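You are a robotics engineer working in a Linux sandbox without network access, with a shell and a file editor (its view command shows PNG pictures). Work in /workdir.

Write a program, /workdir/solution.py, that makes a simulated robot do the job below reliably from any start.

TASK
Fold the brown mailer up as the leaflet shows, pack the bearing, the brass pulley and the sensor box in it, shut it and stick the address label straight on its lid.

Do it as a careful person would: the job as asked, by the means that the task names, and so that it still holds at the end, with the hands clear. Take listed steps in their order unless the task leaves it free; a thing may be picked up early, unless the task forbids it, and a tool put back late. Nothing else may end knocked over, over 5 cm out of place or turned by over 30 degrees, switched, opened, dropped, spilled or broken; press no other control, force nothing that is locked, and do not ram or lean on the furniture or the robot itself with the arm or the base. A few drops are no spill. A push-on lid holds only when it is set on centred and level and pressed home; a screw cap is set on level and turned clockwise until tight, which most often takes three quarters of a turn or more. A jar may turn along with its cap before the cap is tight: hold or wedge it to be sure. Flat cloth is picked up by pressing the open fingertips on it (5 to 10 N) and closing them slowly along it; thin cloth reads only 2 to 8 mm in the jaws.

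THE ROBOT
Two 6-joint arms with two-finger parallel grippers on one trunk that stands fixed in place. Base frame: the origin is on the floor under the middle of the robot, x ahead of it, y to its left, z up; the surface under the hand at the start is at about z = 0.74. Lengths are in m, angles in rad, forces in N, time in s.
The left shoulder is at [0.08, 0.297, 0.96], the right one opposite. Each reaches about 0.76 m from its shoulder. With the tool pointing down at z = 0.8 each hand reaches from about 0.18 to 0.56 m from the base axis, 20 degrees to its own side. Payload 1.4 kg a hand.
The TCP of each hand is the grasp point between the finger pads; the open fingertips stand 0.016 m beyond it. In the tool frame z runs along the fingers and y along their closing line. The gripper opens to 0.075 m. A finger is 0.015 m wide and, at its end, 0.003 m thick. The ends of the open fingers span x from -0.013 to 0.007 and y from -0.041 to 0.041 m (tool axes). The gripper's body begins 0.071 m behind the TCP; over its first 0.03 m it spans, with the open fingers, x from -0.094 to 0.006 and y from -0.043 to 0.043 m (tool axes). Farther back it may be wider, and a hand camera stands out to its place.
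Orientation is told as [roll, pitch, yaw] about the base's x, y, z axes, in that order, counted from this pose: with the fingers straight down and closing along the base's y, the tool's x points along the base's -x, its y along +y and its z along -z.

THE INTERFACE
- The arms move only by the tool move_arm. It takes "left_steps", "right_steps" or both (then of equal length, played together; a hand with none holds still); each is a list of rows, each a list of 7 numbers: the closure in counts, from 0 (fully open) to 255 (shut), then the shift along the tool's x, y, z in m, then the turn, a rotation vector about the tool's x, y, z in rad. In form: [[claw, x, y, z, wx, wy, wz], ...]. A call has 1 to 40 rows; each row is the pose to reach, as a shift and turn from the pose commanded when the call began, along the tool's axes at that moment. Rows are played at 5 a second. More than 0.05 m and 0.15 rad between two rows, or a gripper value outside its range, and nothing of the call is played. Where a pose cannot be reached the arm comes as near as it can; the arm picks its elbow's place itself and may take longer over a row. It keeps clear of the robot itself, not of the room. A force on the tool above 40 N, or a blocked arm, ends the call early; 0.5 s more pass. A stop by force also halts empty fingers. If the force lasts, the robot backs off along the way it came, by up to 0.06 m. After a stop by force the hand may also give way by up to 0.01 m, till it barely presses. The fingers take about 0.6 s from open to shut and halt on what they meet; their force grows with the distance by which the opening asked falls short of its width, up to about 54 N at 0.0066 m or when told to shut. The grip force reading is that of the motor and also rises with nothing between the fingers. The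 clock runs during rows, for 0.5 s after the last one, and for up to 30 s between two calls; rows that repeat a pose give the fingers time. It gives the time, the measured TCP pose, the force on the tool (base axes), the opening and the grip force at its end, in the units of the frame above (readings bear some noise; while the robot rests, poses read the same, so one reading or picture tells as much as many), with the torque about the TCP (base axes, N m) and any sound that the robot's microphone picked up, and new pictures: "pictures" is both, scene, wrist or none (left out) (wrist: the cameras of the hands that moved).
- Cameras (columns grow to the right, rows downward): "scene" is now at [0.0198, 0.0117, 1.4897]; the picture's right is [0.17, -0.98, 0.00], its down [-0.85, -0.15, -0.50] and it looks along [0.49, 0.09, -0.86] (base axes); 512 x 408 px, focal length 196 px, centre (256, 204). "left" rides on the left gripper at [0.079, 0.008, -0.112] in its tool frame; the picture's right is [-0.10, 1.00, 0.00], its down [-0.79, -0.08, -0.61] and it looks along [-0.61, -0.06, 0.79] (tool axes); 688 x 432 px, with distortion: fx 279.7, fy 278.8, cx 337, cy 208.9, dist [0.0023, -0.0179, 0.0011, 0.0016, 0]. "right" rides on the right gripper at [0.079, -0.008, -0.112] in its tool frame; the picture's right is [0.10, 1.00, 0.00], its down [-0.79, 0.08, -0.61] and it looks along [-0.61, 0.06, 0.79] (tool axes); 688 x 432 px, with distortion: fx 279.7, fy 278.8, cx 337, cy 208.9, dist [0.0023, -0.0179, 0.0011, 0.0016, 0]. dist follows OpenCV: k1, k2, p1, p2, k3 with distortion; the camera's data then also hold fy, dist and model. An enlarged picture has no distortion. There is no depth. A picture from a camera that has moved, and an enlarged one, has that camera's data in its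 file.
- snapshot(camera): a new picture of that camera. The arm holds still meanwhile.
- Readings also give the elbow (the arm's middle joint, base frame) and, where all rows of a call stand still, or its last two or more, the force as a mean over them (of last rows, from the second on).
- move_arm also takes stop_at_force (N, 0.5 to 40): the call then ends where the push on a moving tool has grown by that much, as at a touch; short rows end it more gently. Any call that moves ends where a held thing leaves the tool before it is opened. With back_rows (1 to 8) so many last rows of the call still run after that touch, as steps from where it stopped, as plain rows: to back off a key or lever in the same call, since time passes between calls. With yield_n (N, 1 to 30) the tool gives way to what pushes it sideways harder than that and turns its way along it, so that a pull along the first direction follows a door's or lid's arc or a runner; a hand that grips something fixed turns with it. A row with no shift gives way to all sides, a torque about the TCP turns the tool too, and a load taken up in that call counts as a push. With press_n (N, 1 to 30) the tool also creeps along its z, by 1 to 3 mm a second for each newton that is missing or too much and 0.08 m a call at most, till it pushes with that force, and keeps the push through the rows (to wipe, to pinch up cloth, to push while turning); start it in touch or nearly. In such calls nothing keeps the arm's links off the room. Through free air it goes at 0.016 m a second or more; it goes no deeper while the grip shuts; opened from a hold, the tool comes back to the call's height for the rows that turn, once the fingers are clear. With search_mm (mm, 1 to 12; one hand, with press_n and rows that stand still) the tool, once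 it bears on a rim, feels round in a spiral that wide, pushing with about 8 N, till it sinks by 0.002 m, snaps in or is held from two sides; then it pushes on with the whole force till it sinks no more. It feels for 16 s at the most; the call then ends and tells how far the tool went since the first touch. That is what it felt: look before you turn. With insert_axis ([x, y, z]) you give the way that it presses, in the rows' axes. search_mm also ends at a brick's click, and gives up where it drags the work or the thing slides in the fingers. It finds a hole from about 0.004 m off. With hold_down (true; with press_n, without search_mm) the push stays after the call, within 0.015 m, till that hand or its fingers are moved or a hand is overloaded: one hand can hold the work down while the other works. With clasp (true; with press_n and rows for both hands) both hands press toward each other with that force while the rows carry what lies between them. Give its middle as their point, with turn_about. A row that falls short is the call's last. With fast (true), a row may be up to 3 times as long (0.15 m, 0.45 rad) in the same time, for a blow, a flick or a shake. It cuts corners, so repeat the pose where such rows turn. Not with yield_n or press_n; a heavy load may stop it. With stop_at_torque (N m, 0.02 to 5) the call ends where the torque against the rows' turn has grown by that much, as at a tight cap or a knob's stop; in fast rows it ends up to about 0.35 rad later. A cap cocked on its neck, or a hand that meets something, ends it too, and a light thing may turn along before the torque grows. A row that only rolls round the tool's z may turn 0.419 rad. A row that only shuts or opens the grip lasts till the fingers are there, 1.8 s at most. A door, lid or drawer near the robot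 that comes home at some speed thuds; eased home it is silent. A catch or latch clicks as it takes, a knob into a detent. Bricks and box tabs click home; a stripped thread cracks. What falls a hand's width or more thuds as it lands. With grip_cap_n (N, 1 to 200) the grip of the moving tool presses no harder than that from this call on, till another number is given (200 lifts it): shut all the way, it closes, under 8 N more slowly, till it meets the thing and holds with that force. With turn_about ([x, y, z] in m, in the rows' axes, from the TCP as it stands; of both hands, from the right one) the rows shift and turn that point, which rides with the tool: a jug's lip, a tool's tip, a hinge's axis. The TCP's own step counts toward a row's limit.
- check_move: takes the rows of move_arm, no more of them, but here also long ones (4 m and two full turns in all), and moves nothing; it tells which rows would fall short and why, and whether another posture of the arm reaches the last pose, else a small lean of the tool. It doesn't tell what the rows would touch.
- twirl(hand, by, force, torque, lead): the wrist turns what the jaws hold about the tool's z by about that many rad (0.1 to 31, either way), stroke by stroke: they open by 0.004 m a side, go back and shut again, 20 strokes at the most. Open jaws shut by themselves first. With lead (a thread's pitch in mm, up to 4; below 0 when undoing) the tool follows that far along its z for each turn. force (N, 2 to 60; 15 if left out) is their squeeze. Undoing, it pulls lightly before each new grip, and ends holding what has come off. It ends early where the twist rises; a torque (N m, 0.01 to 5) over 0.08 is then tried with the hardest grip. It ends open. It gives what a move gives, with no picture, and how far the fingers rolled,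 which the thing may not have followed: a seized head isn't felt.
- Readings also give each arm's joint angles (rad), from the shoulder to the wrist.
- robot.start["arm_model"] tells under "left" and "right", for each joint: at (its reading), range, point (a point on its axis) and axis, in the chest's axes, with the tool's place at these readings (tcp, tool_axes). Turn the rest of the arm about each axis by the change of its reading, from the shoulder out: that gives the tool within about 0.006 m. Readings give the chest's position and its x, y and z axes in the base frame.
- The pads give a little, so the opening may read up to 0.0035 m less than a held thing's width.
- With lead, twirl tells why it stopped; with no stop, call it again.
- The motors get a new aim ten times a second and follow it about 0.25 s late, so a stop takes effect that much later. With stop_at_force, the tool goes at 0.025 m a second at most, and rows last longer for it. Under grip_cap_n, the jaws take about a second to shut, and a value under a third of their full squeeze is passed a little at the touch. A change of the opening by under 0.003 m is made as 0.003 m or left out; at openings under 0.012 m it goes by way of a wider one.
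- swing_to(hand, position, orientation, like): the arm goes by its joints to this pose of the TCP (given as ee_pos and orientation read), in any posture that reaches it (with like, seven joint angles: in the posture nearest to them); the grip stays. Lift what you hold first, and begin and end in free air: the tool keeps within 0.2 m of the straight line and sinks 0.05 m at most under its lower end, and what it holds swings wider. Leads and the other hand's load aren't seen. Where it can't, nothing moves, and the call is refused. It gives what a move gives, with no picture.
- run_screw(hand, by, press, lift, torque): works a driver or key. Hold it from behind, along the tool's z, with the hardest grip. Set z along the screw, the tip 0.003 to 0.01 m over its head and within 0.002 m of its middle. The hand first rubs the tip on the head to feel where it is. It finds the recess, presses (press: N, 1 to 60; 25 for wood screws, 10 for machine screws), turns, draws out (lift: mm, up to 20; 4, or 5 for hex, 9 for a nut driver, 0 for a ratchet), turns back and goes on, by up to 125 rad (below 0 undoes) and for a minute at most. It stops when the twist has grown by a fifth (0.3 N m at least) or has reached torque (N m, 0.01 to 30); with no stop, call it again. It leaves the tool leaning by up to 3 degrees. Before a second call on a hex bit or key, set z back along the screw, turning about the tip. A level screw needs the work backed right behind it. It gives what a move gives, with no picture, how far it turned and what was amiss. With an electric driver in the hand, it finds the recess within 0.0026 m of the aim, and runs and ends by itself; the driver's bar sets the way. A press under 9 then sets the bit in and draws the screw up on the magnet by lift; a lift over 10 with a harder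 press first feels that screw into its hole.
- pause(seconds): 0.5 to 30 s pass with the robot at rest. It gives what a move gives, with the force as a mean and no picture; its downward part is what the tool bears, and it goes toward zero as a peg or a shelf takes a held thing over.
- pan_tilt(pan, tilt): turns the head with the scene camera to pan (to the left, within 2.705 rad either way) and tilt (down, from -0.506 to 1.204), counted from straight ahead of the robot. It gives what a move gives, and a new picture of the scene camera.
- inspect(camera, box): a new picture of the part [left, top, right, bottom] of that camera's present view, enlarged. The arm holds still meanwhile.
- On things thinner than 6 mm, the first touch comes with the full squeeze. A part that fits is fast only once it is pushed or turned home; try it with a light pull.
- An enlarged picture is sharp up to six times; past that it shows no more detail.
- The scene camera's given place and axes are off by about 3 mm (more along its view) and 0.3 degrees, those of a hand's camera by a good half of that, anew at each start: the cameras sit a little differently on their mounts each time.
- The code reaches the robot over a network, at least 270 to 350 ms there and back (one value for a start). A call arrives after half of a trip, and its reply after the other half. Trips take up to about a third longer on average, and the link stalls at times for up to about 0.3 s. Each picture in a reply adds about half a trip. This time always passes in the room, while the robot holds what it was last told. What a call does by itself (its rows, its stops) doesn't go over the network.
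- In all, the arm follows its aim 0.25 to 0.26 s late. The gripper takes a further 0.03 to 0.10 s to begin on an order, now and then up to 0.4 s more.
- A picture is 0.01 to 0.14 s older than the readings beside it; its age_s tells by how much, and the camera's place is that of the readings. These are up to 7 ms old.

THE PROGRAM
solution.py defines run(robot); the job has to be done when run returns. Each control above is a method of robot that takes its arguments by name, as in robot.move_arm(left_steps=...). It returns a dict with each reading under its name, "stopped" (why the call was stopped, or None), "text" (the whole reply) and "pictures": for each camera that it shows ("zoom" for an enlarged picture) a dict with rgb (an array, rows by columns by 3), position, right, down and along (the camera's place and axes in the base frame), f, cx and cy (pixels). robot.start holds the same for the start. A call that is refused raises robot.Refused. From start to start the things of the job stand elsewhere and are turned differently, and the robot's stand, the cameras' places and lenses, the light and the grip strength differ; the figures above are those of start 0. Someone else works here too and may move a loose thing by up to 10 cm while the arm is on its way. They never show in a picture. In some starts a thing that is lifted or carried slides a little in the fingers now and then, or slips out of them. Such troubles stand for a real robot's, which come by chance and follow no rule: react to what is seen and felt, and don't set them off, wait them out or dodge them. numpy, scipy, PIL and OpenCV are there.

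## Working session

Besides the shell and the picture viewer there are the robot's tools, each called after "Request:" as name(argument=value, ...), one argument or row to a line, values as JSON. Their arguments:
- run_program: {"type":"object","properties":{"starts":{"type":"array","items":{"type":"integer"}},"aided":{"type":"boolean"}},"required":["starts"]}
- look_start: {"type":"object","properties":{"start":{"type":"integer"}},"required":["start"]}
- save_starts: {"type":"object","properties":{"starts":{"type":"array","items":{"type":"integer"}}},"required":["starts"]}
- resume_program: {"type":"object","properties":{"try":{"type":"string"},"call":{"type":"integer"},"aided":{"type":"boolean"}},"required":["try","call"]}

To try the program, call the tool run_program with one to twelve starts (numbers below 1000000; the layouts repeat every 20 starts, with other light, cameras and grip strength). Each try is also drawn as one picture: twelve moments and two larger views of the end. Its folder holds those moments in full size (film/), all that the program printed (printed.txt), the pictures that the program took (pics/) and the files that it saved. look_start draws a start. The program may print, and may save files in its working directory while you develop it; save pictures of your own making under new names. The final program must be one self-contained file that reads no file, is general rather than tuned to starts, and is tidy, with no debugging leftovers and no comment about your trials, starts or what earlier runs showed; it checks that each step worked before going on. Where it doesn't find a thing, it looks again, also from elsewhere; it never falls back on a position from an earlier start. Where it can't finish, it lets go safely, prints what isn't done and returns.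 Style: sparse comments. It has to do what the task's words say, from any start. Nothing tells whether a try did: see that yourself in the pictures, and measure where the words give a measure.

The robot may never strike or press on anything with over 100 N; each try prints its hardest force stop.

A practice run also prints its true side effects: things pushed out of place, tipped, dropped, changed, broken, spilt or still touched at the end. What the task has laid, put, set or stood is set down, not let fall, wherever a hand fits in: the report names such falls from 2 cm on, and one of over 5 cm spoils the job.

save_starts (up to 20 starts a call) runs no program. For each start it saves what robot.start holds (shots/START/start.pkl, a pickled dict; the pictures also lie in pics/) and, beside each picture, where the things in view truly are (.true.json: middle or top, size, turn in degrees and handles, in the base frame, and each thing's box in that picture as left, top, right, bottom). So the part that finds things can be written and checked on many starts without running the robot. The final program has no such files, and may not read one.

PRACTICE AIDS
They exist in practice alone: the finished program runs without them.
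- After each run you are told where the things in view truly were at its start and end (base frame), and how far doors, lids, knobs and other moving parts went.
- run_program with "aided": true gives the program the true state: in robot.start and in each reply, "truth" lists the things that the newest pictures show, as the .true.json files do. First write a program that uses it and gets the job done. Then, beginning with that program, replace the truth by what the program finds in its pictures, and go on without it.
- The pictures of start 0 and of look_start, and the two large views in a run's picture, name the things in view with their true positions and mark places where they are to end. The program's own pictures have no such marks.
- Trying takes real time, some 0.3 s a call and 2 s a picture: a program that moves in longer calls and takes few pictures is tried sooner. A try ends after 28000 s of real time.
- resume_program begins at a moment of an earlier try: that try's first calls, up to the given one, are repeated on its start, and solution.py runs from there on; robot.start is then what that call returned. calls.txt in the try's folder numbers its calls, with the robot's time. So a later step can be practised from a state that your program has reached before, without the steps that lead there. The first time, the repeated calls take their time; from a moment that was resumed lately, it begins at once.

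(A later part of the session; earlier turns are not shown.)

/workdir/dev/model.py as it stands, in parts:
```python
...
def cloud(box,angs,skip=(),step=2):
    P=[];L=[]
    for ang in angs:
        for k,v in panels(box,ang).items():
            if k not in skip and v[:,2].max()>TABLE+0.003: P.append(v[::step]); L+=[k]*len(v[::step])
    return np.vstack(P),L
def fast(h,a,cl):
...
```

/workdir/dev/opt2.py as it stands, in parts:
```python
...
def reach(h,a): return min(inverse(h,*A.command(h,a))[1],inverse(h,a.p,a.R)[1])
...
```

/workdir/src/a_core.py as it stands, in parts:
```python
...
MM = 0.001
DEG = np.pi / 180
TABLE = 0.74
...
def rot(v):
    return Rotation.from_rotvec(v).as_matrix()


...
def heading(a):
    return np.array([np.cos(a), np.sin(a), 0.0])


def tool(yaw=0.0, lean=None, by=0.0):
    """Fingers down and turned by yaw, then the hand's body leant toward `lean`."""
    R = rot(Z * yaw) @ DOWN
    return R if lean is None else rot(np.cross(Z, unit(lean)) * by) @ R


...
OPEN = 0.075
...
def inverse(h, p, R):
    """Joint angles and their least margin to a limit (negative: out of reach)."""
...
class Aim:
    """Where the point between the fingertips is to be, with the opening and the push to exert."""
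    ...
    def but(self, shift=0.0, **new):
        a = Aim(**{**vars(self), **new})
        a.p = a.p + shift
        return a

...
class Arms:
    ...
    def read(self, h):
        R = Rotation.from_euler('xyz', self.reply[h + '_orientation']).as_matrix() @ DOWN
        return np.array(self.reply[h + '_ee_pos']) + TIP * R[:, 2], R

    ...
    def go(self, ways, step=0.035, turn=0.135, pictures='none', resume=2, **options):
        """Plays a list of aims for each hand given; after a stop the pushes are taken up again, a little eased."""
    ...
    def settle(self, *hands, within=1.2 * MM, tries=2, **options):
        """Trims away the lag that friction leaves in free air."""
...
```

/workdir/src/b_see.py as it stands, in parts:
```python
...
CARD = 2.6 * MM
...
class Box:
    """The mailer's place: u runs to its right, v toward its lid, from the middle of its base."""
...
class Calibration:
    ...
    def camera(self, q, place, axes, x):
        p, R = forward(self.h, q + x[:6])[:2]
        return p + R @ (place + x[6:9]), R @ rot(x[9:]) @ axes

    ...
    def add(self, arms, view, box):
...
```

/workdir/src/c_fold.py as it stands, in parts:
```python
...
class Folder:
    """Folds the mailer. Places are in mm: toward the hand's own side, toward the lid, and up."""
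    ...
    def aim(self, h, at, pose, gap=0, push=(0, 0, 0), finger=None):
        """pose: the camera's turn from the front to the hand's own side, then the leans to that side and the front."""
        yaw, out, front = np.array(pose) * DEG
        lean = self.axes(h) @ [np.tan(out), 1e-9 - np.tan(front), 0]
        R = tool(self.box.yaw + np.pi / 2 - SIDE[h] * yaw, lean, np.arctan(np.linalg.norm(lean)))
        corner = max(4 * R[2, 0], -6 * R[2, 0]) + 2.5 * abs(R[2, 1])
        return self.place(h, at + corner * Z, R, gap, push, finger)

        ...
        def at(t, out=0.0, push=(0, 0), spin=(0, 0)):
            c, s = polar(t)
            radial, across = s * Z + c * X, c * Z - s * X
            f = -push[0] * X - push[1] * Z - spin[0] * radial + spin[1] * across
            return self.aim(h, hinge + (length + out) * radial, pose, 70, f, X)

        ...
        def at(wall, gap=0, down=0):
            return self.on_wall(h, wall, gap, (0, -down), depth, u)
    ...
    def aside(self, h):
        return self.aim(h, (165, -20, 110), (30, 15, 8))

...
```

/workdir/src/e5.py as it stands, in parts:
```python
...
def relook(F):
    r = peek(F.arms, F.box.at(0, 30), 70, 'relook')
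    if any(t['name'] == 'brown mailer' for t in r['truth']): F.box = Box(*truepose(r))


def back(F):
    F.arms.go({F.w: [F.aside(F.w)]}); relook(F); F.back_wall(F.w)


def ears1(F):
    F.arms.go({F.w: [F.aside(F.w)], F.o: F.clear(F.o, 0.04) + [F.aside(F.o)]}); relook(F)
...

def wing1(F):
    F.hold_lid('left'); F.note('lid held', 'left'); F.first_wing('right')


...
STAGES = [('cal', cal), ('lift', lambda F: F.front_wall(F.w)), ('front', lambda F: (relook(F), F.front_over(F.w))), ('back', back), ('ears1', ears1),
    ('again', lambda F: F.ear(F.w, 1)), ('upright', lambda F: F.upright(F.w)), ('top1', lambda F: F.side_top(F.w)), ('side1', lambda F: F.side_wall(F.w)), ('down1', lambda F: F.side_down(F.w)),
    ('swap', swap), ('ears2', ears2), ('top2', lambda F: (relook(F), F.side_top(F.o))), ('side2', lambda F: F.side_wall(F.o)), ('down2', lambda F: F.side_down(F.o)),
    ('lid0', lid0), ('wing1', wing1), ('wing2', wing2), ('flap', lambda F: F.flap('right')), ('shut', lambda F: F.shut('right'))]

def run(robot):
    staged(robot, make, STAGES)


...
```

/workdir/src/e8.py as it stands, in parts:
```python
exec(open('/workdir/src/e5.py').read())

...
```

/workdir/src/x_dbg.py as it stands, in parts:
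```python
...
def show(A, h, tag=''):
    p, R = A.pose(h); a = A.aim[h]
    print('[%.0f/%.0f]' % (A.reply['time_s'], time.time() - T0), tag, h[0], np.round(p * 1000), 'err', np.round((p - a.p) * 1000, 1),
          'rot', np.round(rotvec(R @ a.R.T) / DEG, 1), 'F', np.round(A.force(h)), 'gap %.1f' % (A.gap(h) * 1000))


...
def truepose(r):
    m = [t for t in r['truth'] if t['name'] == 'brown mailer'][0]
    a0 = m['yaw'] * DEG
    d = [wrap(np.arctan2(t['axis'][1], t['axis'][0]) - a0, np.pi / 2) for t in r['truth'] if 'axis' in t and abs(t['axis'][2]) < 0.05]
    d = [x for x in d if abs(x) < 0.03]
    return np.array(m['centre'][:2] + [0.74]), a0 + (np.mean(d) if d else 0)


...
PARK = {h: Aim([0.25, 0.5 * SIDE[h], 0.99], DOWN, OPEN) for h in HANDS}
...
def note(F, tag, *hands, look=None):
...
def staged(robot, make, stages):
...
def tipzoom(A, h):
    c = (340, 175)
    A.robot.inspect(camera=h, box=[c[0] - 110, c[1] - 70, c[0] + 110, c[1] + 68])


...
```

View /tmp/m.png

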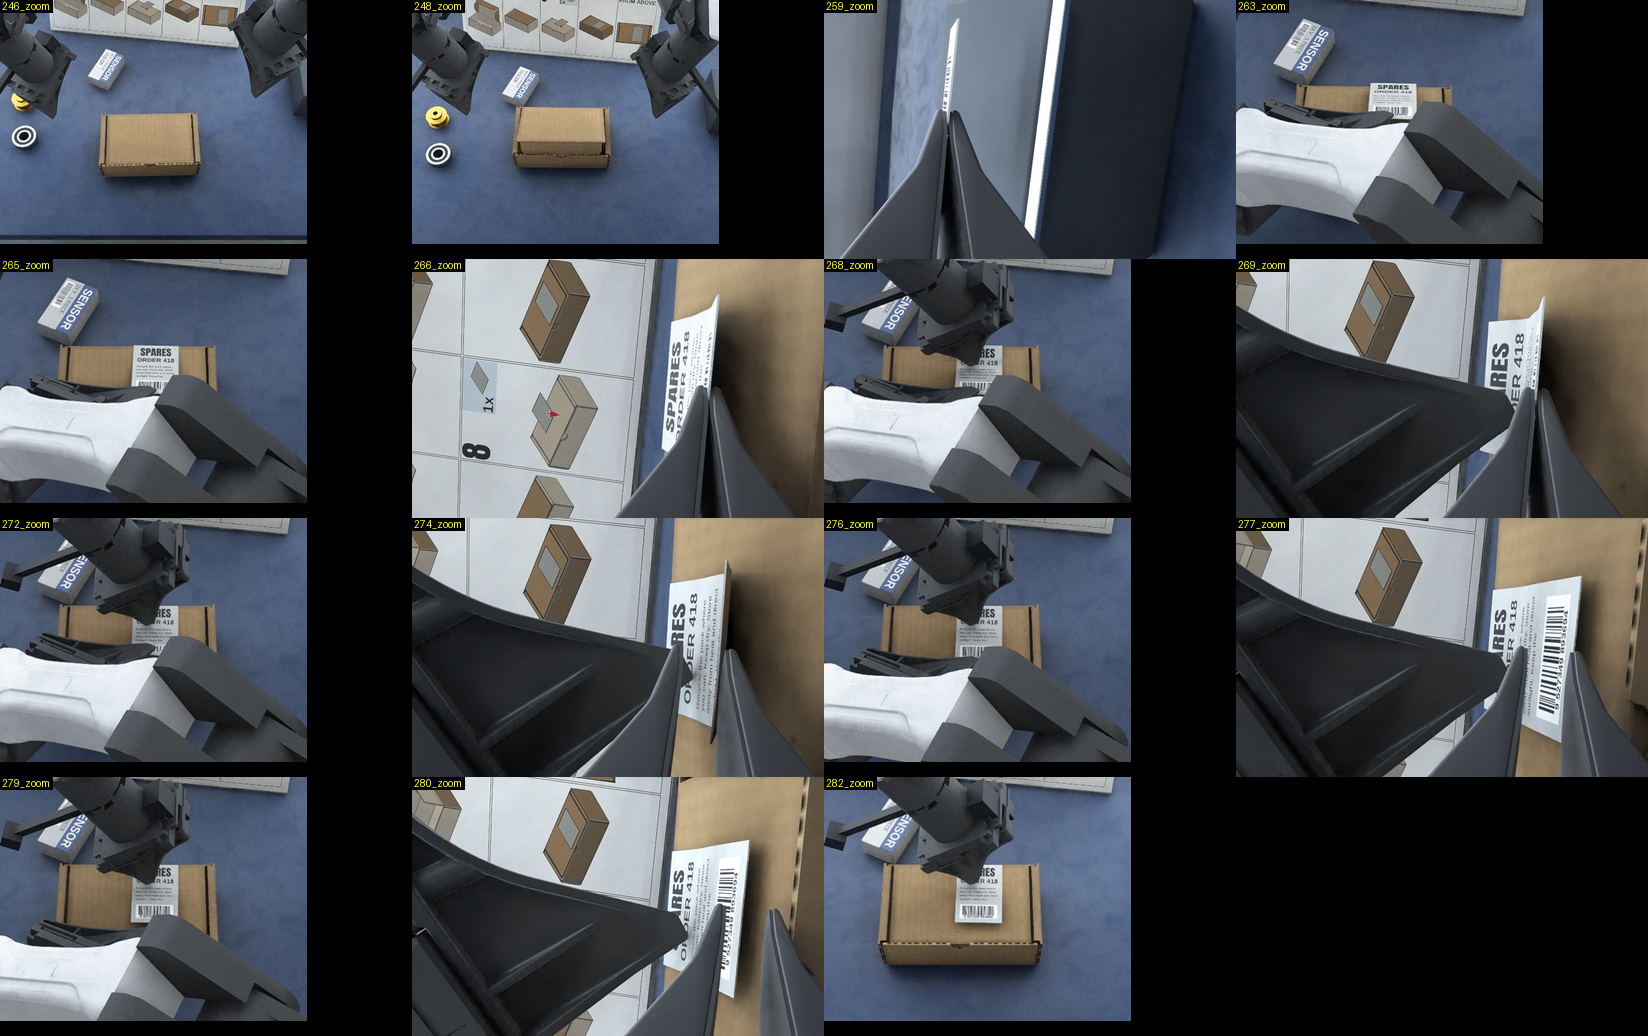

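```bash
cd /workdir; cat > dev/parts.py <<'E'
import json,numpy as np
def truth(s):
    T={}
    for c in ('scene','left','right'):
        for t in json.load(open(f'/workdir/shots/{s}/pics/000_{c}.true.json'))['things']: T.setdefault(t['name'],t)
    return T
if __name__=='__main__':
  names=set()
  for s in range(20):
    T=truth(s); names|=set(T); m=T['brown mailer']; o='%2d box %.2f %5.2f %4d |'%(s,*m['centre'][:2],m['yaw'])
    for n in ('bearing','brass pulley','sensor box'):
        if n not in T: o+=' --- |'; continue
        c=np.array(T[n]['centre'][:2]); d=c-[0.06,0.3]; az=np.degrees(np.arctan2(d[1],d[0]))
        o+=' %.2f %.2f r%.2f'%(*c,np.hypot(*d))
        if n[0]=='s': o+=' rel %d'%((T[n]['yaw']-az+90)%180-90)
        o+=' |'
    print(o)
  print([n for n in names if not n.startswith('brown mailer ')]); print(T['sensor box'],T['brass pulley'],T['bearing'])
  print({k:v for k,v in json.load(open(f'/workdir/shots/0/pics/000_scene.true.json')).items() if k!='things'})
E
python3 dev/parts.py
cat > dev/pack.py <<'E'
import sys
for f in ('src/a_core.py','src/b_see.py','src/c_fold.py','dev/model.py'): exec(open('/workdir/'+f).read())
box=Box((0.41,0.05),-90*DEG); F=Folder(None,box)
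base=dict(front=89,back=90,rfe=90,lfe=90,rbe=90,lbe=90,rout=90,lout=90,rtop=85,ltop=85,rin=95,lin=95)
cl=cloud(box,[base],skip=('rfe','lfe','rbe','lbe'),step=2)
def grasp(p,yaw,lean,gap):
    R=tool(yaw); R=R@rot(Y*-lean) if False else tool(yaw,R[:,0],lean)
    return Aim(p,R,gap)
def best(u,v,z,gap,yaws,h='left'):
    out=[]
    for yaw in yaws:
        for lean in range(-10,46,5):
            a=grasp(box.at(u,v,z),yaw*DEG,lean*DEG,gap)
            if inverse(h,a.p,a.R)[1]<0.1: continue
            out.append((fast(h,a,cl)[0][0]*1000-1.3,yaw,lean))
    return max(out) if out else (-99,0,0)
if __name__=='__main__':
  for name,z,gap,yaws in (('bearing',9,0.056,range(-120,61,15)),('pulley',14,0.051,range(-120,61,15)),('sensor',14,0.053,(0,)),('sensor across',14,0.053,(-90,90))):
    print(name)
    for v in (24,12,0,-12,-24):
        print('%3d'%v,' '.join('%3d(%4d,%3d)'%best(u,v,z,gap,yaws) for u in (-48,-36,-24,-12,0,12,24,36,48)))
E
python3 dev/pack.py
```

```text
 0 box 0.32  0.12  -90 | 0.36 0.44 r0.33 | 0.54 0.39 r0.49 | 0.59 0.26 r0.54 rel 59 |
 1 box 0.37 -0.03  -99 | 0.40 0.26 r0.34 | 0.49 0.28 r0.43 | 0.55 0.11 r0.52 rel -10 |
 2 box 0.41  0.08  118 | 0.62 0.15 r0.58 | 0.48 0.24 r0.43 | 0.45 0.34 r0.39 rel 77 |
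 3 box 0.35  0.07 -114 | 0.55 0.31 r0.49 | 0.40 0.31 r0.34 | 0.53 0.43 r0.48 rel 73 |
 4 box 0.41  0.14 -146 | 0.24 0.22 r0.20 | 0.34 0.36 r0.29 | 0.46 0.38 r0.41 rel 3 |
 5 box 0.46 -0.10  -55 | 0.67 0.14 r0.63 | 0.56 0.19 r0.51 | 0.47 0.20 r0.42 rel -67 |
 6 box 0.33 -0.15  -30 | 0.21 0.19 r0.19 | 0.49 0.13 r0.46 | 0.34 0.21 r0.30 rel -76 |
 7 box 0.34 -0.09   57 | 0.30 0.19 r0.26 | 0.37 0.32 r0.31 | 0.55 0.28 r0.49 rel -35 |
 8 box 0.47 -0.04  -59 | 0.59 0.19 r0.54 | 0.58 0.31 r0.52 | 0.69 0.28 r0.63 rel 81 |
 9 box 0.27 -0.19  -70 | 0.40 0.04 r0.43 | 0.38 0.17 r0.34 | 0.23 0.26 r0.18 rel 84 |
10 box 0.37  0.09  124 | 0.56 0.43 r0.52 | 0.28 0.30 r0.22 | 0.51 0.25 r0.45 rel -16 |
11 box 0.34 -0.07  -50 | 0.56 0.18 r0.51 | 0.47 0.30 r0.41 | 0.29 0.28 r0.23 rel -2 |
12 box 0.54 -0.12  108 | 0.32 0.29 r0.26 | 0.33 0.05 r0.37 | 0.35 0.17 r0.32 rel 41 |
13 box 0.42  0.07   71 | 0.54 0.30 r0.48 | 0.54 0.39 r0.48 | 0.46 0.33 r0.40 rel 81 |
14 box 0.41  0.07 -100 | 0.55 0.20 r0.50 | 0.65 0.13 r0.62 | 0.68 0.31 r0.62 rel 28 |
15 box 0.38 -0.04  -72 | 0.57 0.17 r0.53 | 0.43 0.28 r0.37 | 0.39 0.44 r0.36 rel 5 |
16 box 0.45  0.13  160 | 0.31 0.41 r0.28 | 0.40 0.37 r0.34 | 0.49 0.35 r0.44 rel -67 |
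17 box 0.46 -0.06 -116 | 0.40 0.12 r0.38 | 0.64 0.00 r0.65 | 0.51 0.18 r0.47 rel 43 |
18 box 0.46 -0.14  -98 | 0.50 0.15 r0.46 | 0.30 0.09 r0.32 | 0.45 0.28 r0.39 rel -21 |
19 box 0.43 -0.06  -99 | 0.55 0.28 r0.49 | 0.43 0.26 r0.37 | 0.56 0.13 r0.53 rel 10 |
['bearing', 'brass pulley', 'label feeder', 'address label', 'brown mailer', 'sensor box']
{'name': 'sensor box', 'centre': [0.557, 0.128, 0.753], 'size': [0.078, 0.044, 0.026], 'yaw': 171.0, 'tilt': 0, 'foot_top_z': [0.74, 0.766], 'box': [182, 205, 197, 225]} {'name': 'brass pulley', 'centre': [0.432, 0.259, 0.753], 'size': [0.042, 0.042, 0.026], 'yaw': -34.0, 'tilt': 0, 'foot_top_z': [0.74, 0.766], 'box': [148, 244, 162, 257]} {'name': 'bearing', 'centre': [0.551, 0.275, 0.749], 'size': [0.047, 0.047, 0.018], 'yaw': 12.0, 'tilt': 0, 'foot_top_z': [0.74, 0.758], 'box': [145, 217, 159, 230]}
{'time_s': 0.0}
bearing
 24  -4(  30, 45)  -1(  15, 45)   1(   0, 45)   1(   0, 45)   1(   0, 45)   1(   0, 45)   1(   0, 45)  -1( -15, 45)  -4( -15, 40)
 12  -3(  30, 40)  -1(  15, 40)   1(   0, 45)   2(   0, 45)   2(   0, 45)   2(   0, 45)   1(   0, 45)   0( -15, 40)  -3( -30, 40)
  0  -2(  30, 35)  -2(   0, 30)   2(   0, 35)   2(   0, 35)   2(   0, 35)   2(   0, 35)   2(   0, 35)  -2(   0, 30)  -3( -30, 35)
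-12  -6(  15, 35)  -1(   0, 25)   2(   0, 30)   2(   0, 30)   2(   0, 30)   2(   0, 30)   2(   0, 30)   0(   0, 25)  -3( -90, 10)
-24  -2(-105,-10)   0(   0, 20)   1(   0, 20)   1(   0, 20)   1(   0, 20)   1(   0, 20)   0(   0, 20)   0(   0, 15)  -1( -90, 15)
pulley
 24  -1(  15, 45)  -1(   0, 40)   1(   0, 45)   2(   0, 45)   2(   0, 45)   2(   0, 45)   2(   0, 45)  -1(   0, 40)  -1( -15, 45)
 12   0(  15, 40)   0(  15, 40)   3(   0, 45)   4(   0, 45)   4(   0, 45)   4(   0, 45)   3(   0, 45)   0( -15, 40)   0( -15, 40)
  0  -1(  15, 35)   0(   0, 35)   3(   0, 40)   3(   0, 40)   3(   0, 40)   3(   0, 40)   3(   0, 40)   0(   0, 35)  -1( -15, 35)
-12  -2(  15, 30)   1(   0, 30)   1(   0, 30)   2(   0, 30)   2(   0, 30)   2(   0, 30)   1(   0, 30)   1(   0, 30)   0( -90, 10)
-24  -3(-105,-10)   0(   0, 20)   0(   0, 20)   0(   0, 20)   0(   0, 20)   0(   0, 20)   0(   0, 20)   0(   0, 20)  -4( -90, 20)
sensor
 24  -8(   0, 45)  -1(   0, 40)   1(   0, 45)   2(   0, 45)   2(   0, 45)   2(   0, 45)   2(   0, 45)  -1(   0, 40)  -8(   0, 40)
 12  -8(   0, 30)   0(   0, 35)   3(   0, 45)   4(   0, 45)   4(   0, 45)   4(   0, 45)   3(   0, 45)   0(   0, 35)  -8(   0, 30)
  0  -7(   0, 25)   0(   0, 30)   3(   0, 40)   3(   0, 40)   3(   0, 40)   3(   0, 40)   3(   0, 40)   0(   0, 30)  -7(   0, 25)
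-12  -7(   0, 20)   0(   0, 30)   1(   0, 30)   2(   0, 30)   2(   0, 30)   2(   0, 30)   1(   0, 30)   0(   0, 30)  -7(   0, 20)
-24  -7(   0, 20)   0(   0, 20)   0(   0, 20)   0(   0, 20)   0(   0, 20)   0(   0, 20)   0(   0, 20)   0(   0, 20)  -6(   0, 10)
sensor across
 24 -11(  90,-10) -11( -90, 45) -11( -90, 45) -11( -90, 45) -14( -90,-10) -11( -90,-10) -12( -90,-10) -10( -90,  0) -11( -90,  0)
 12  -5( -90, 35)  -5( -90, 45)  -5( -90, 45) -13( -90, 45)  -6( -90,-10)  -5( -90,-10)  -5( -90,-10)  -5( -90, -5)  -5( -90,  5)
  0  -4( -90, 35)  -2( -90, 45)  -4( -90, 45)  -7( -90,-10)  -1( -90,-10)  -1( -90, -5)  -1( -90, -5)  -1( -90,  0)  -2( -90, 10)
-12  -6( -90, 35)  -4( -90, 45)  -6( -90, 45)  -3( -90,-10)  -1( -90, -5)  -1( -90, -5)   0( -90,  0)   0( -90,  0)   0( -90, 10)
-24  -7( -90, 45)  -3( -90, 45)  -3( -90,-10)  -3( -90,-10)  -3( -90,  0)  -3( -90,-10)  -3( -90,  0)  -3( -90, 15)  -3( -90, 15)
```

```bash
cd /workdir; cat > src/d_pack.py <<'E'


# ---------------------------------------------------------------- the parts

FINGER = ((-4, 6, 2.5, 0), (-15, 6, 4.5, 13), (-27, 6, 6.5, 26), (-45, 7, 13, 43), (-63, 8, 20, 60), (-94, 9, 25, 72))
BODY = ([(x, y, z) for x in (68, 97) for y in (-14, 14) for z in (114, 142)] + [(x, 0, 125) for x in (20, 45)]
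        + [(x, y, 98) for x in (-94, -44, 6) for y in (-43, 43)]
        + [(-44 + r * c, r * s, z) for r, z in ((29, 130), (45, 170), (45, 215)) for c, s in map(polar, range(0, 360, 45))])


def hull(a):
    """Points on the hand."""
    jaws = [(x, s * (a.gap * 500 + t), z) for *ends, t, z in FINGER for x in (*ends, sum(ends) / 2) for s in (-1, 1)]
    return a.p + (np.array(jaws + BODY) * [MM, MM, -MM]) @ a.R.T


class Solid(Box):
    """An upright thing with a rounded rectangle for its foot; sizes are in mm."""

    def __init__(self, centre, yaw, half, radius, top):
        super().__init__(centre, yaw)
        self.half, self.radius, self.top = np.array(half) * MM, radius * MM, top * MM

    def beside(self, P):
        q = abs((P - self.centre) @ self.R)[..., :2] - self.half
        return np.linalg.norm(np.maximum(q, 0), axis=-1) + np.minimum(q.max(-1), 0) - self.radius

    def distance(self, P):
        return np.maximum(self.beside(P), P[..., 2] - TABLE - self.top).min()


SHAPES = {'bearing': ((0, 0), 23.5, 18), 'pulley': ((0, 0), 21, 26), 'sensor box': ((39, 22), 0, 26)}


class Part(Solid):
    def __init__(self, name, centre, yaw=0.0):
        super().__init__(centre, yaw, *SHAPES[name])
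        self.name, self.width = name, 2 * (self.half[1] + self.radius)

    def grip(self, yaw, lean, gap, above=0.0):
        """The aim for jaws round the part, leaning toward the camera."""
        R = tool(yaw, -heading(yaw), lean)
        p = self.centre + R @ [2 * MM, 0, 9 * MM]
        p[2] = TABLE + above + (0.011 if self.half[0] else 0.004) + 0.006 * np.sin(lean)
        return Aim(p, R, gap)


def room(h, a, solids):
    """How much room the hand has at this aim, from the things round it, the robot and the ends of its reach."""
    P = hull(a)
    body = (np.hypot(P[:, 0], np.maximum(abs(P[:, 1]) - 0.3, 0) * 0.5) - 0.175).min()
    return min([(inverse(h, a.p, a.R)[1] - 0.06) / 10, body, P[-len(BODY):, 2].min() - TABLE - 0.005] + [s.distance(P) for s in solids])


def best_grip(part, leans, solids):
    """The yaw, lean and opening that leave the left hand most room."""
    yaws = part.yaw + np.array([0, np.pi]) if part.half[0] else np.arange(0, 360, 10) * DEG
    options = []
    for yaw in yaws:
        for lean in leans:
            for gap in (OPEN, part.width + 0.014):
                space = min(room('left', part.grip(yaw, lean * DEG, gap, z), solids) for z in (0, 0.06))
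                options.append((min(space, 0.012) + gap / 8 - abs(lean - leans[0]) / 1e4 + np.cos(yaw) / 1e3, space, yaw, lean * DEG, gap))
    return max(options)[1:]


PACKING = {'bearing': (42, (14, 12), (34, 14), (35, 28)),
           'pulley': (25, (-16, -16), (30, -23), (34, -15)),
           'sensor box': (33, (-24, 2), (-26, 2), (-27, 3))}


def pick(A, part, yaw, lean, gap):
    h = 'left'
    a = part.grip(yaw, lean, gap)
    A.go({h: [a.but(Z * 0.09), a.but(Z * 0.035)]})
    A.settle(h)
    A.go({h: [a]}, step=0.012)
    A.go({h: [a.but(gap=0)] * 7}, grip_cap_n=25)
    A.go({h: [a.but(Z * 0.025, gap=0)]}, step=0.012)
    return abs(A.gap(h) - part.width) < 0.006


def stow(F, part, lean):
    A, h = F.arms, 'left'

    def at(place, z, gap=0):
        return Part(part.name, F.box.at(*place)).grip(F.box.yaw + np.pi / 2, lean, gap, CARD + z * MM)

    _, entry, bend, end = PACKING[part.name]
    over = at((entry[0], min(entry[1], 0) - 22), 66)
    A.go({h: [A.aim[h].but(Z * 0.05), over]}, step=0.025)
    A.settle(h)
    F.note('over', h, look=(0, 0))
    A.go({h: [at((entry[0], min(entry[1], 0) - 2), 46), at(entry, 24), at(entry, 8)]}, step=0.012)
    A.settle(h)
    F.note('in', h, look=(0, 0))
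    A.go({h: [at(bend, 6), at(end, 6), at(end, 6), at(end, -4), at(end, -4)]}, step=0.008)
    F.note('down', h, look=(0, 0))
    wide = part.width + 0.008
    A.go({h: [at(end, -4, wide)] * 4 + [at(end, 14, wide), at((end[0] * 0.6, end[1] - 16), 40, wide), at((end[0] * 0.5, min(end[1], 0) - 30), 80, wide), F.aside(h)]}, step=0.015)
    F.note('out', h, look=(0, 0))
E
python3 - <<'E'
s=open('/workdir/mk').read().replace('src/c_fold.py','src/c_fold.py src/d_pack.py')
open('/workdir/mk','w').write(s)
s=open('/workdir/src/e5.py').read()
s=s.replace("""def wing1(F):""","""def tparts(F):
    r = F.arms.robot.snapshot(camera='scene'); T = {t['name']: t for t in r['truth']}
    out = {}
    for n, k in (('bearing', 'bearing'), ('pulley', 'brass pulley'), ('sensor box', 'sensor box')):
        if k in T:
            out[n] = Part(n, T[k]['centre'], T[k]['yaw'] * DEG)
            print('  ', n, np.round((out[n].centre - F.box.centre) @ F.box.R * 1000)[:2], T[k]['centre'][2], T[k]['tilt'], T[k]['yaw'], end='')
    print()
    return out


def pack(name):
    def stage(F):
        A = F.arms
        if name == 'bearing':
            A.go({'left': [PARK['left']], 'right': [PARK['right']]})
        P = tparts(F); part = P.pop(name)
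        solids = list(P.values()) + [Solid(F.box.centre, F.box.yaw, (90, 55), 0, 57), Solid(F.box.at(0, 53), F.box.yaw, (122, 3), 0, 205)]
        space, *grip = best_grip(part, [PACKING[name][0]], solids); print(name, space, np.round(np.array(grip[:2]) / DEG), grip[2])
        print(pick(A, part, *grip), A.gap('left')); show(A, 'left'); tipzoom(A, 'left')
        stow(F, part, grip[1]); relook(F); tparts(F)
    return stage


def wing1(F):""").replace("('lid0', lid0), ","('lid0', lid0), ('bearing', pack('bearing')), ('pulley', pack('pulley')), ('sensor', pack('sensor box')),\n    ")
s=s.replace("""    if any(t['name'] == 'brown mailer' for t in r['truth']): F.box = Box(*truepose(r))
""","""    if any(t['name'] == 'brown mailer' for t in r['truth']): F.box = Box(*truepose(r))
    else:
        T = {t['name'].replace('brown mailer ', ''): t for t in r['truth']}
        a, b = T.get('left outer wall'), T.get('right outer wall')
        if a and b:
            d = np.subtract(b['centre'], a['centre']); F.box = Box(np.add(a['centre'], b['centre']) / 2, np.arctan2(d[1], d[0]))
    print('    box', np.round(F.box.centre[:2], 3), round(F.box.yaw / DEG, 1))
""")
s=s.replace("staged(robot, make, STAGES)","staged(robot, make, STAGES[:[n for n, _ in STAGES].index(LAST) + 1])")
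s+="LAST = 'sensor'\n"
open('/workdir/src/e5.py','w').write(s)
E
./mk e5
```

```text
smoke ok: == after sensor call 217 real 10
```

Request:
resume_program(
  try="063_start1",
  call=147,
  aided=true,
)

```text
start 1: the program ran to its end; ended at 454 s after 70 calls; force stops 0; side effects: sensor box was let fall 3 cm into its place; picture: runs/076_start1/film.png
truly, at the start (base frame, m): brown mailer middle [0.371, -0.027, 0.741], turned -99.0 degrees; bearing middle [0.399, 0.262, 0.749], turned -117.0 degrees; brown mailer inside top [0.375, -0.028, 0.743], turned -99.0 degrees; brass pulley middle [0.486, 0.278, 0.753], turned -111.0 degrees; sensor box middle [0.547, 0.114, 0.753], turned 149.0 degrees; address label middle [0.46, -0.329, 0.815], turned -91.0 degrees; brown mailer right front ear middle [0.278, -0.121, 0.741], turned to -0.0 degrees (shut 90.0, open 0.0); brown mailer right outer wall middle [0.353, -0.141, 0.741], turned to -0.0 degrees (shut 90.0, open 0.0); brown mailer right wall top middle [0.348, -0.17, 0.741], turned to -0.0 degrees (shut 90.0, open 0.0); brown mailer front wall middle [0.294, -0.015, 0.741], turned to 0.0 degrees (shut 90.0, open 0.0); brown mailer right inner wall middle [0.343, -0.199, 0.741], turned to -0.0 degrees (shut 90.0, open 0.0); brown mailer right back ear middle [0.43, -0.145, 0.741], turned to 0.0 degrees (shut 90.0, open 0.0); brown mailer left front ear middle [0.313, 0.091, 0.741], turned to -0.0 degrees (shut 90.0, open 0.0); brown mailer back wall middle [0.448, -0.04, 0.741], turned to -0.0 degrees (shut 90.0, open 0.0); brown mailer left inner wall middle [0.399, 0.144, 0.741], turned to -0.0 degrees (shut 90.0, open 0.0); brown mailer left wall top middle [0.394, 0.116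, 0.741], turned to -0.0 degrees (shut 90.0, open 0.0)
truly, at the end (base frame, m): brown mailer middle [0.297, -0.091, 0.741], turned -61.0 degrees; bearing middle [0.335, -0.11, 0.752], turned -85.0 degrees; brown mailer inside top [0.301, -0.089, 0.743], turned -61.0 degrees; brass pulley middle [0.285, -0.086, 0.756], turned -81.0 degrees; sensor box middle [0.406, -0.009, 0.753], turned 177.0 degrees; address label middle [0.46, -0.329, 0.815], turned -91.0 degrees; brown mailer left lid wing middle [0.293, 0.016, 0.845], turned to -0.1 degrees (shut 90.0, open 0.0); brown mailer left wall top middle [0.256, -0.017, 0.795], turned to 84.6 degrees (shut 90.0, open 0.0); brown mailer lid middle [0.339, -0.068, 0.844], turned to 1.4 degrees (shut 90.0, open 0.0); brown mailer left outer wall middle [0.254, -0.014, 0.768], turned to 89.5 degrees (shut 90.0, open 0.0); brown mailer left inner wall middle [0.258, -0.02, 0.769], turned to 94.6 degrees (shut 90.0, open 0.0); brown mailer tuck flap middle [0.336, -0.07, 0.917], turned to 0.3 degrees (shut 90.0, open 0.0); brown mailer back wall middle [0.342, -0.067, 0.768], turned to 91.2 degrees (shut 90.0, open 0.0); brown mailer right lid wing middle [0.385, -0.153, 0.845], turned to 3.7 degrees (shut 90.0, open 0.0); brown mailer front wall middle [0.252, -0.116, 0.768], turned to 89.5 degrees (shut 90.0, open 0.0); brown mailer right back ear middle [0.363, -0.152, 0.766], turned to 89.4 degrees (shut 90.0, open 0.0)
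truly, parts that move: brown mailer right front ear turns from 90 (shut) to 0 (open) degrees: -0 at the start, -0 to 89.4 on the way, 89.4 at the end; brown mailer right outer wall turns from 90 (shut) to 0 (open) degrees: -0 at the start, -0 to 89.5 on the way, 89.5 at the end; brown mailer right wall top turns from 90 (shut) to 0 (open) degrees: -0 at the start, -0 to 86 on the way, 86 at the end; brown mailer front wall turns from 90 (shut) to 0 (open) degrees: 0 at the start, 0 to 89.5 on the way, 89.5 at the end; brown mailer right inner wall turns from 90 (shut) to 0 (open) degrees: -0 at the start, -0 to 93.3 on the way, 93.2 at the end; brown mailer right back ear turns from 90 (shut) to 0 (open) degrees: 0 at the start, 0 to 89.4 on the way, 89.4 at the end; brown mailer left front ear turns from 90 (shut) to 0 (open) degrees: -0 at the start, -0 to -0 on the way, -0 at the end; brown mailer back wall turns from 90 (shut) to 0 (open) degrees: -0 at the start, -0 to 91.4 on the way, 91.2 at the end
```

```bash
cd /workdir; ./lg 076 | sed 's/bw=.*//'; ./wz 076 a 6 0.5
```

```text
## 076_start1
resumed lid0 mismatch 0.0003 336.2 336.2
 bearing [-247. -9.] 0.749 0 -117.0 pulley [-263. 78.] 0.753 0 -111.0 sensor box [-97. 153.] 0.753 0 155.0
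bearing 0.022827624925766846 [ 0. 42.] 0.075
True 0.0434
[352/22] l [395. 263. 763.] err [ -8.9 1.4 -10. ] rot [ 0.3 1.6 -0.2] F [ 1. -1. -2.] gap 43.4
158 [358] over: l [-14 -18 75] err [ 0 0 -2] gap 43 F [ 0 -1 -2]
 
162 [363] in: l [-14 16 18] err [0 0 0] gap 43 F [ 2 -3 0]
 
164 [366] down: l [-37 34 13] err [-2 1 6] gap 43 F [ 6 -5 4]
 
166 [374] out: l [165 -16 111] err [0 4 1] gap 0 F [ 1 -4 0]
 
 relook 
 box [0.411 0.008] -88.9
 bearing [34. 23.] 0.752 0 -113.0 pulley [-268. 80.] 0.753 0 -111.0 sensor box [-101. 152.] 0.753 0 155.0
== after bearing call 170 real 75
 bearing [34. 23.] 0.752 0 -113.0 pulley [-268. 80.] 0.753 0 -111.0 sensor box [-101. 152.] 0.753 0 155.0
pulley 0.06386082590377451 [ 0. 25.] 0.075
True 0.0386
[389/96] l [480. 278. 761.] err [ -7.6 0.5 -11. ] rot [ 0. 1.6 -0.1] F [-0. -1. -2.] gap 38.6
181 [396] over: l [ 16 -36 74] err [ 0 0 -1] gap 39 F [ 2 -2 -2]
 
185 [401] in: l [ 16 -15 15] err [ 0 -1 -2] gap 39 F [ 3 -3 0]
 
187 [405] down: l [-26 -16 13] err [ 8 -3 8] gap 39 F [ 2 -2 4]
 
189 [412] out: l [167 -23 105] err [ 2 -3 -6] gap 0 F [0 0 0]
 
 relook 
 box [ 0.4 -0.027] -92.9
 bearing [35. 24.] 0.752 0 -116.0 pulley [-9. -9.] 0.756 0 -112.0 sensor box [-147. 154.] 0.753 0 155.0
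== after pulley call 193 real 180
 bearing [35. 24.] 0.752 0 -116.0 pulley [-9. -9.] 0.756 0 -112.0 sensor box [-147. 154.] 0.753 0 155.0
sensor box 0.01551759067630388 [335. 33.] 0.075
True 0.0434
[428/202] l [560. 112. 770.] err [-4.4 1.2 -9.5] rot [0.2 0.7 0.2] F [-1. -0. -2.] gap 43.4
204 [434] over: l [ 25 -20 82] err [ 1 -1 -1] gap 43 F [ 1 0 -2]
 
208 [439] in: l [22 5 45] err [-2 0 20] gap 43 F [ 4 -3 17]
 
210 [442] down: l [22 7 44] err [-5 1 31] gap 43 F [ 4 -4 21]
 
212 [448] out: l [169 -25 97] err [ 4 -5 -13] gap 0 F [ 0 -3 1]
 
 relook 
 box [ 0.297 -0.091] -61.4
 bearing [35. 24.] 0.752 0 -85.0 pulley [-10. -8.] 0.756 0 -81.0 sensor box [-20. 135.] 0.753 0 177.0
== after sensor call 216 real 271
```

View /tmp/m.png

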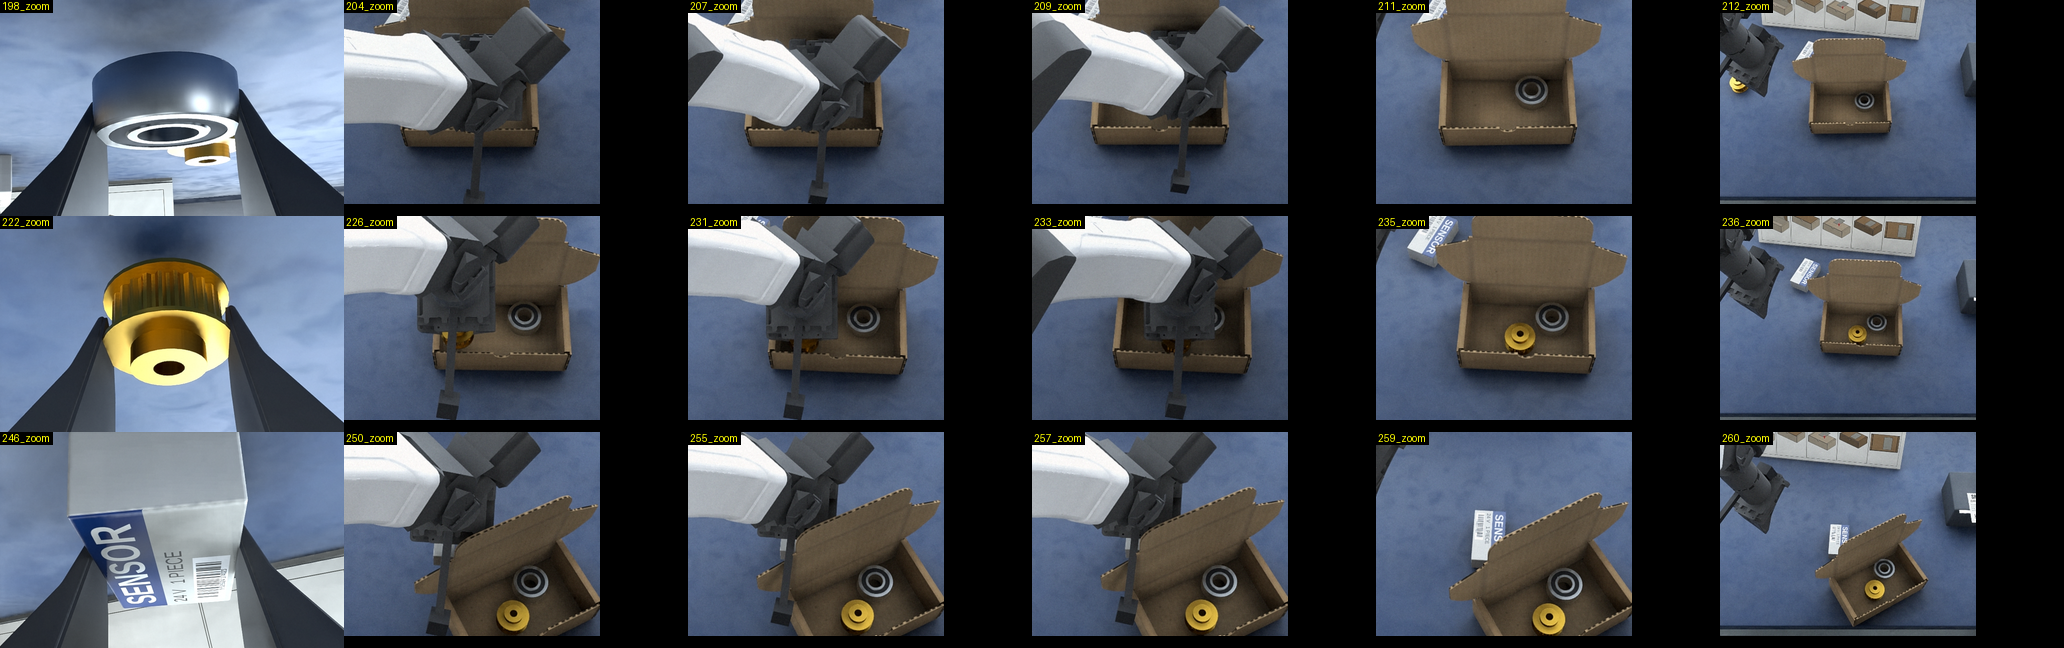

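```bash
cd /workdir; python3 - <<'E'
s=open('src/d_pack.py').read()
i=s.index("PACKING =")
s=s[:i]+'''PACKING = {'bearing': (42, (16, 12), (30, 16), (35, 20), (35, 29)),
           'pulley': (23, (-4, -18), (6, -24), (33, -24), (35, -17)),
           'sensor box': (33, (-27, 1), (-27, 1), (-27, 1), (-27, 2))}


def pick(A, part, yaw, lean, gap):
    h = 'left'
    a = part.grip(yaw, lean, gap)
    A.go({h: [a.but(Z * 0.09), a.but(Z * 0.035)]})
    A.settle(h)
    A.go({h: [a]}, step=0.012)
    A.settle(h, tries=1)
    A.go({h: [a.but(gap=0)] * 7}, grip_cap_n=25)
    A.go({h: [a.but(Z * 0.03, gap=0)]}, step=0.012)
    return abs(A.gap(h) - part.width) < 0.006


def stow(F, part, lean):
    A, h = F.arms, 'left'

    def at(place, z, gap=0):
        return Part(part.name, F.box.at(*place)).grip(F.box.yaw + np.pi / 2, lean, gap, CARD + z * MM)

    _, entry, *path, end = PACKING[part.name]
    front = min(entry[1], 0)
    v = (A.aim[h].p - F.box.centre) @ F.box.v / MM
    A.go({h: [at((-230, v), 45), at((-200, front - 22), 70), at((entry[0], front - 22), 70)]}, step=0.025)
    A.settle(h)
    F.note('over', h)
    A.go({h: [at((entry[0], front - 2), 48), at(entry, 26), at(entry, 12)]}, step=0.012)
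    A.settle(h)
    F.note('in', h)
    A.go({h: [at(place, 12) for place in (*path, end, end)]}, step=0.008)
    F.note('there', h)
    A.go({h: [at(end, z) for z in (7, 3, 0, -3, -5, -5)]})
    F.note('down', h)
    wide = part.width + 0.008
    way = [at(end, -4, wide)] * 4 + [at(end, 14, wide), at((end[0] * 0.7, end[1] - 14), 40, wide), at((end[0] * 0.6, min(end[1], 0) - 30), 80, wide)]
    A.go({h: way + [F.aside(h)]}, step=0.015)
    F.note('out', h, look=(0, 0))
'''
open('src/d_pack.py','w').write(s)
s=open('src/e5.py').read()
s=s.replace("LAST = 'sensor'","LAST = 'shut'").replace("; tipzoom(A, 'left')","")
s=s.replace("""def wing1(F):
""","""def wing1(F):
    F.arms.go({'left': [F.aside('left')], 'right': [F.aside('right')]})
""")
open('src/e5.py','w').write(s)
E
./mk e5
```

```text
smoke ok: == after shut call 243 real 11
```

Request:
resume_program(
  try="076_start1",
  call=170,
  aided=true,
)

```text
start 1: the program ran to its end; ended at 538 s after 83 calls; force stops 0; side effects: none; picture: runs/077_start1/film.png
truly, at the start (base frame, m): brown mailer middle [0.371, -0.027, 0.741], turned -99.0 degrees; bearing middle [0.399, 0.262, 0.749], turned -117.0 degrees; brown mailer inside top [0.375, -0.028, 0.743], turned -99.0 degrees; brass pulley middle [0.486, 0.278, 0.753], turned -111.0 degrees; sensor box middle [0.547, 0.114, 0.753], turned 149.0 degrees; address label middle [0.46, -0.329, 0.815], turned -91.0 degrees; brown mailer right front ear middle [0.278, -0.121, 0.741], turned to -0.0 degrees (shut 90.0, open 0.0); brown mailer right outer wall middle [0.353, -0.141, 0.741], turned to -0.0 degrees (shut 90.0, open 0.0); brown mailer right wall top middle [0.348, -0.17, 0.741], turned to -0.0 degrees (shut 90.0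, open 0.0); brown mailer front wall middle [0.294, -0.015, 0.741], turned to 0.0 degrees (shut 90.0, open 0.0); brown mailer right inner wall middle [0.343, -0.199, 0.741], turned to -0.0 degrees (shut 90.0, open 0.0); brown mailer right back ear middle [0.43, -0.145, 0.741], turned to 0.0 degrees (shut 90.0, open 0.0); brown mailer left front ear middle [0.313, 0.091, 0.741], turned to -0.0 degrees (shut 90.0, open 0.0); brown mailer back wall middle [0.448, -0.04, 0.741], turned to -0.0 degrees (shut 90.0, open 0.0); brown mailer left inner wall middle [0.399, 0.144, 0.741], turned to -0.0 degrees (shut 90.0, open 0.0); brown mailer left wall top middle [0.394, 0.116, 0.741], turned to -0.0 degrees (shut 90.0, open 0.0)
truly, at the end (base frame, m): brown mailer middle [0.433, -0.015, 0.741], turned -100.0 degrees; bearing middle [0.454, -0.051, 0.752], turned -123.0 degrees; brown mailer inside top [0.437, -0.016, 0.743], turned -100.0 degrees; brass pulley middle [0.41, -0.054, 0.756], turned -120.0 degrees; sensor box middle [0.418, -0.011, 0.782], turned -98.0 degrees; address label middle [0.46, -0.329, 0.815], turned -91.0 degrees; brown mailer left lid wing middle [0.471, 0.076, 0.836], turned to -1.2 degrees (shut 90.0, open 0.0); brown mailer tuck flap middle [0.413, -0.011, 0.894], turned to 0.5 degrees (shut 90.0, open 0.0); brown mailer left wall top middle [0.448, 0.069, 0.795], turned to 90.0 degrees (shut 90.0, open 0.0); brown mailer right lid wing middle [0.439, -0.113, 0.836], turned to -3.7 degrees (shut 90.0, open 0.0); brown mailer left outer wall middle [0.448, 0.072, 0.768], turned to 89.5 degrees (shut 90.0, open 0.0); brown mailer left inner wall middle [0.447, 0.065, 0.769], turned to 89.3 degrees (shut 90.0, open 0.0); brown mailer right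 wall top middle [0.419, -0.099, 0.795], turned to 85.6 degrees (shut 90.0, open 0.0); brown mailer right front ear middle [0.39, -0.094, 0.767], turned to 89.4 degrees (shut 90.0, open 0.0); brown mailer lid middle [0.454, -0.019, 0.835], turned to 34.6 degrees (shut 90.0, open 0.0); brown mailer right inner wall middle [0.419, -0.095, 0.769], turned to 93.6 degrees (shut 90.0, open 0.0)
truly, parts that move: brown mailer right front ear turns from 90 (shut) to 0 (open) degrees: -0 at the start, -0 to 89.4 on the way, 89.4 at the end; brown mailer right outer wall turns from 90 (shut) to 0 (open) degrees: -0 at the start, -0 to 89.5 on the way, 89.5 at the end; brown mailer right wall top turns from 90 (shut) to 0 (open) degrees: -0 at the start, -0 to 86 on the way, 85.6 at the end; brown mailer front wall turns from 90 (shut) to 0 (open) degrees: 0 at the start, 0 to 91.5 on the way, 89.5 at the end; brown mailer right inner wall turns from 90 (shut) to 0 (open) degrees: -0 at the start, -0 to 93.6 on the way, 93.6 at the end; brown mailer right back ear turns from 90 (shut) to 0 (open) degrees: 0 at the start, 0 to 89.4 on the way, 89.4 at the end; brown mailer left front ear turns from 90 (shut) to 0 (open) degrees: -0 at the start, -0 to -0 on the way, -0 at the end; brown mailer back wall turns from 90 (shut) to 0 (open) degrees: -0 at the start, -0 to 91.5 on the way, 90.9 at the end
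```

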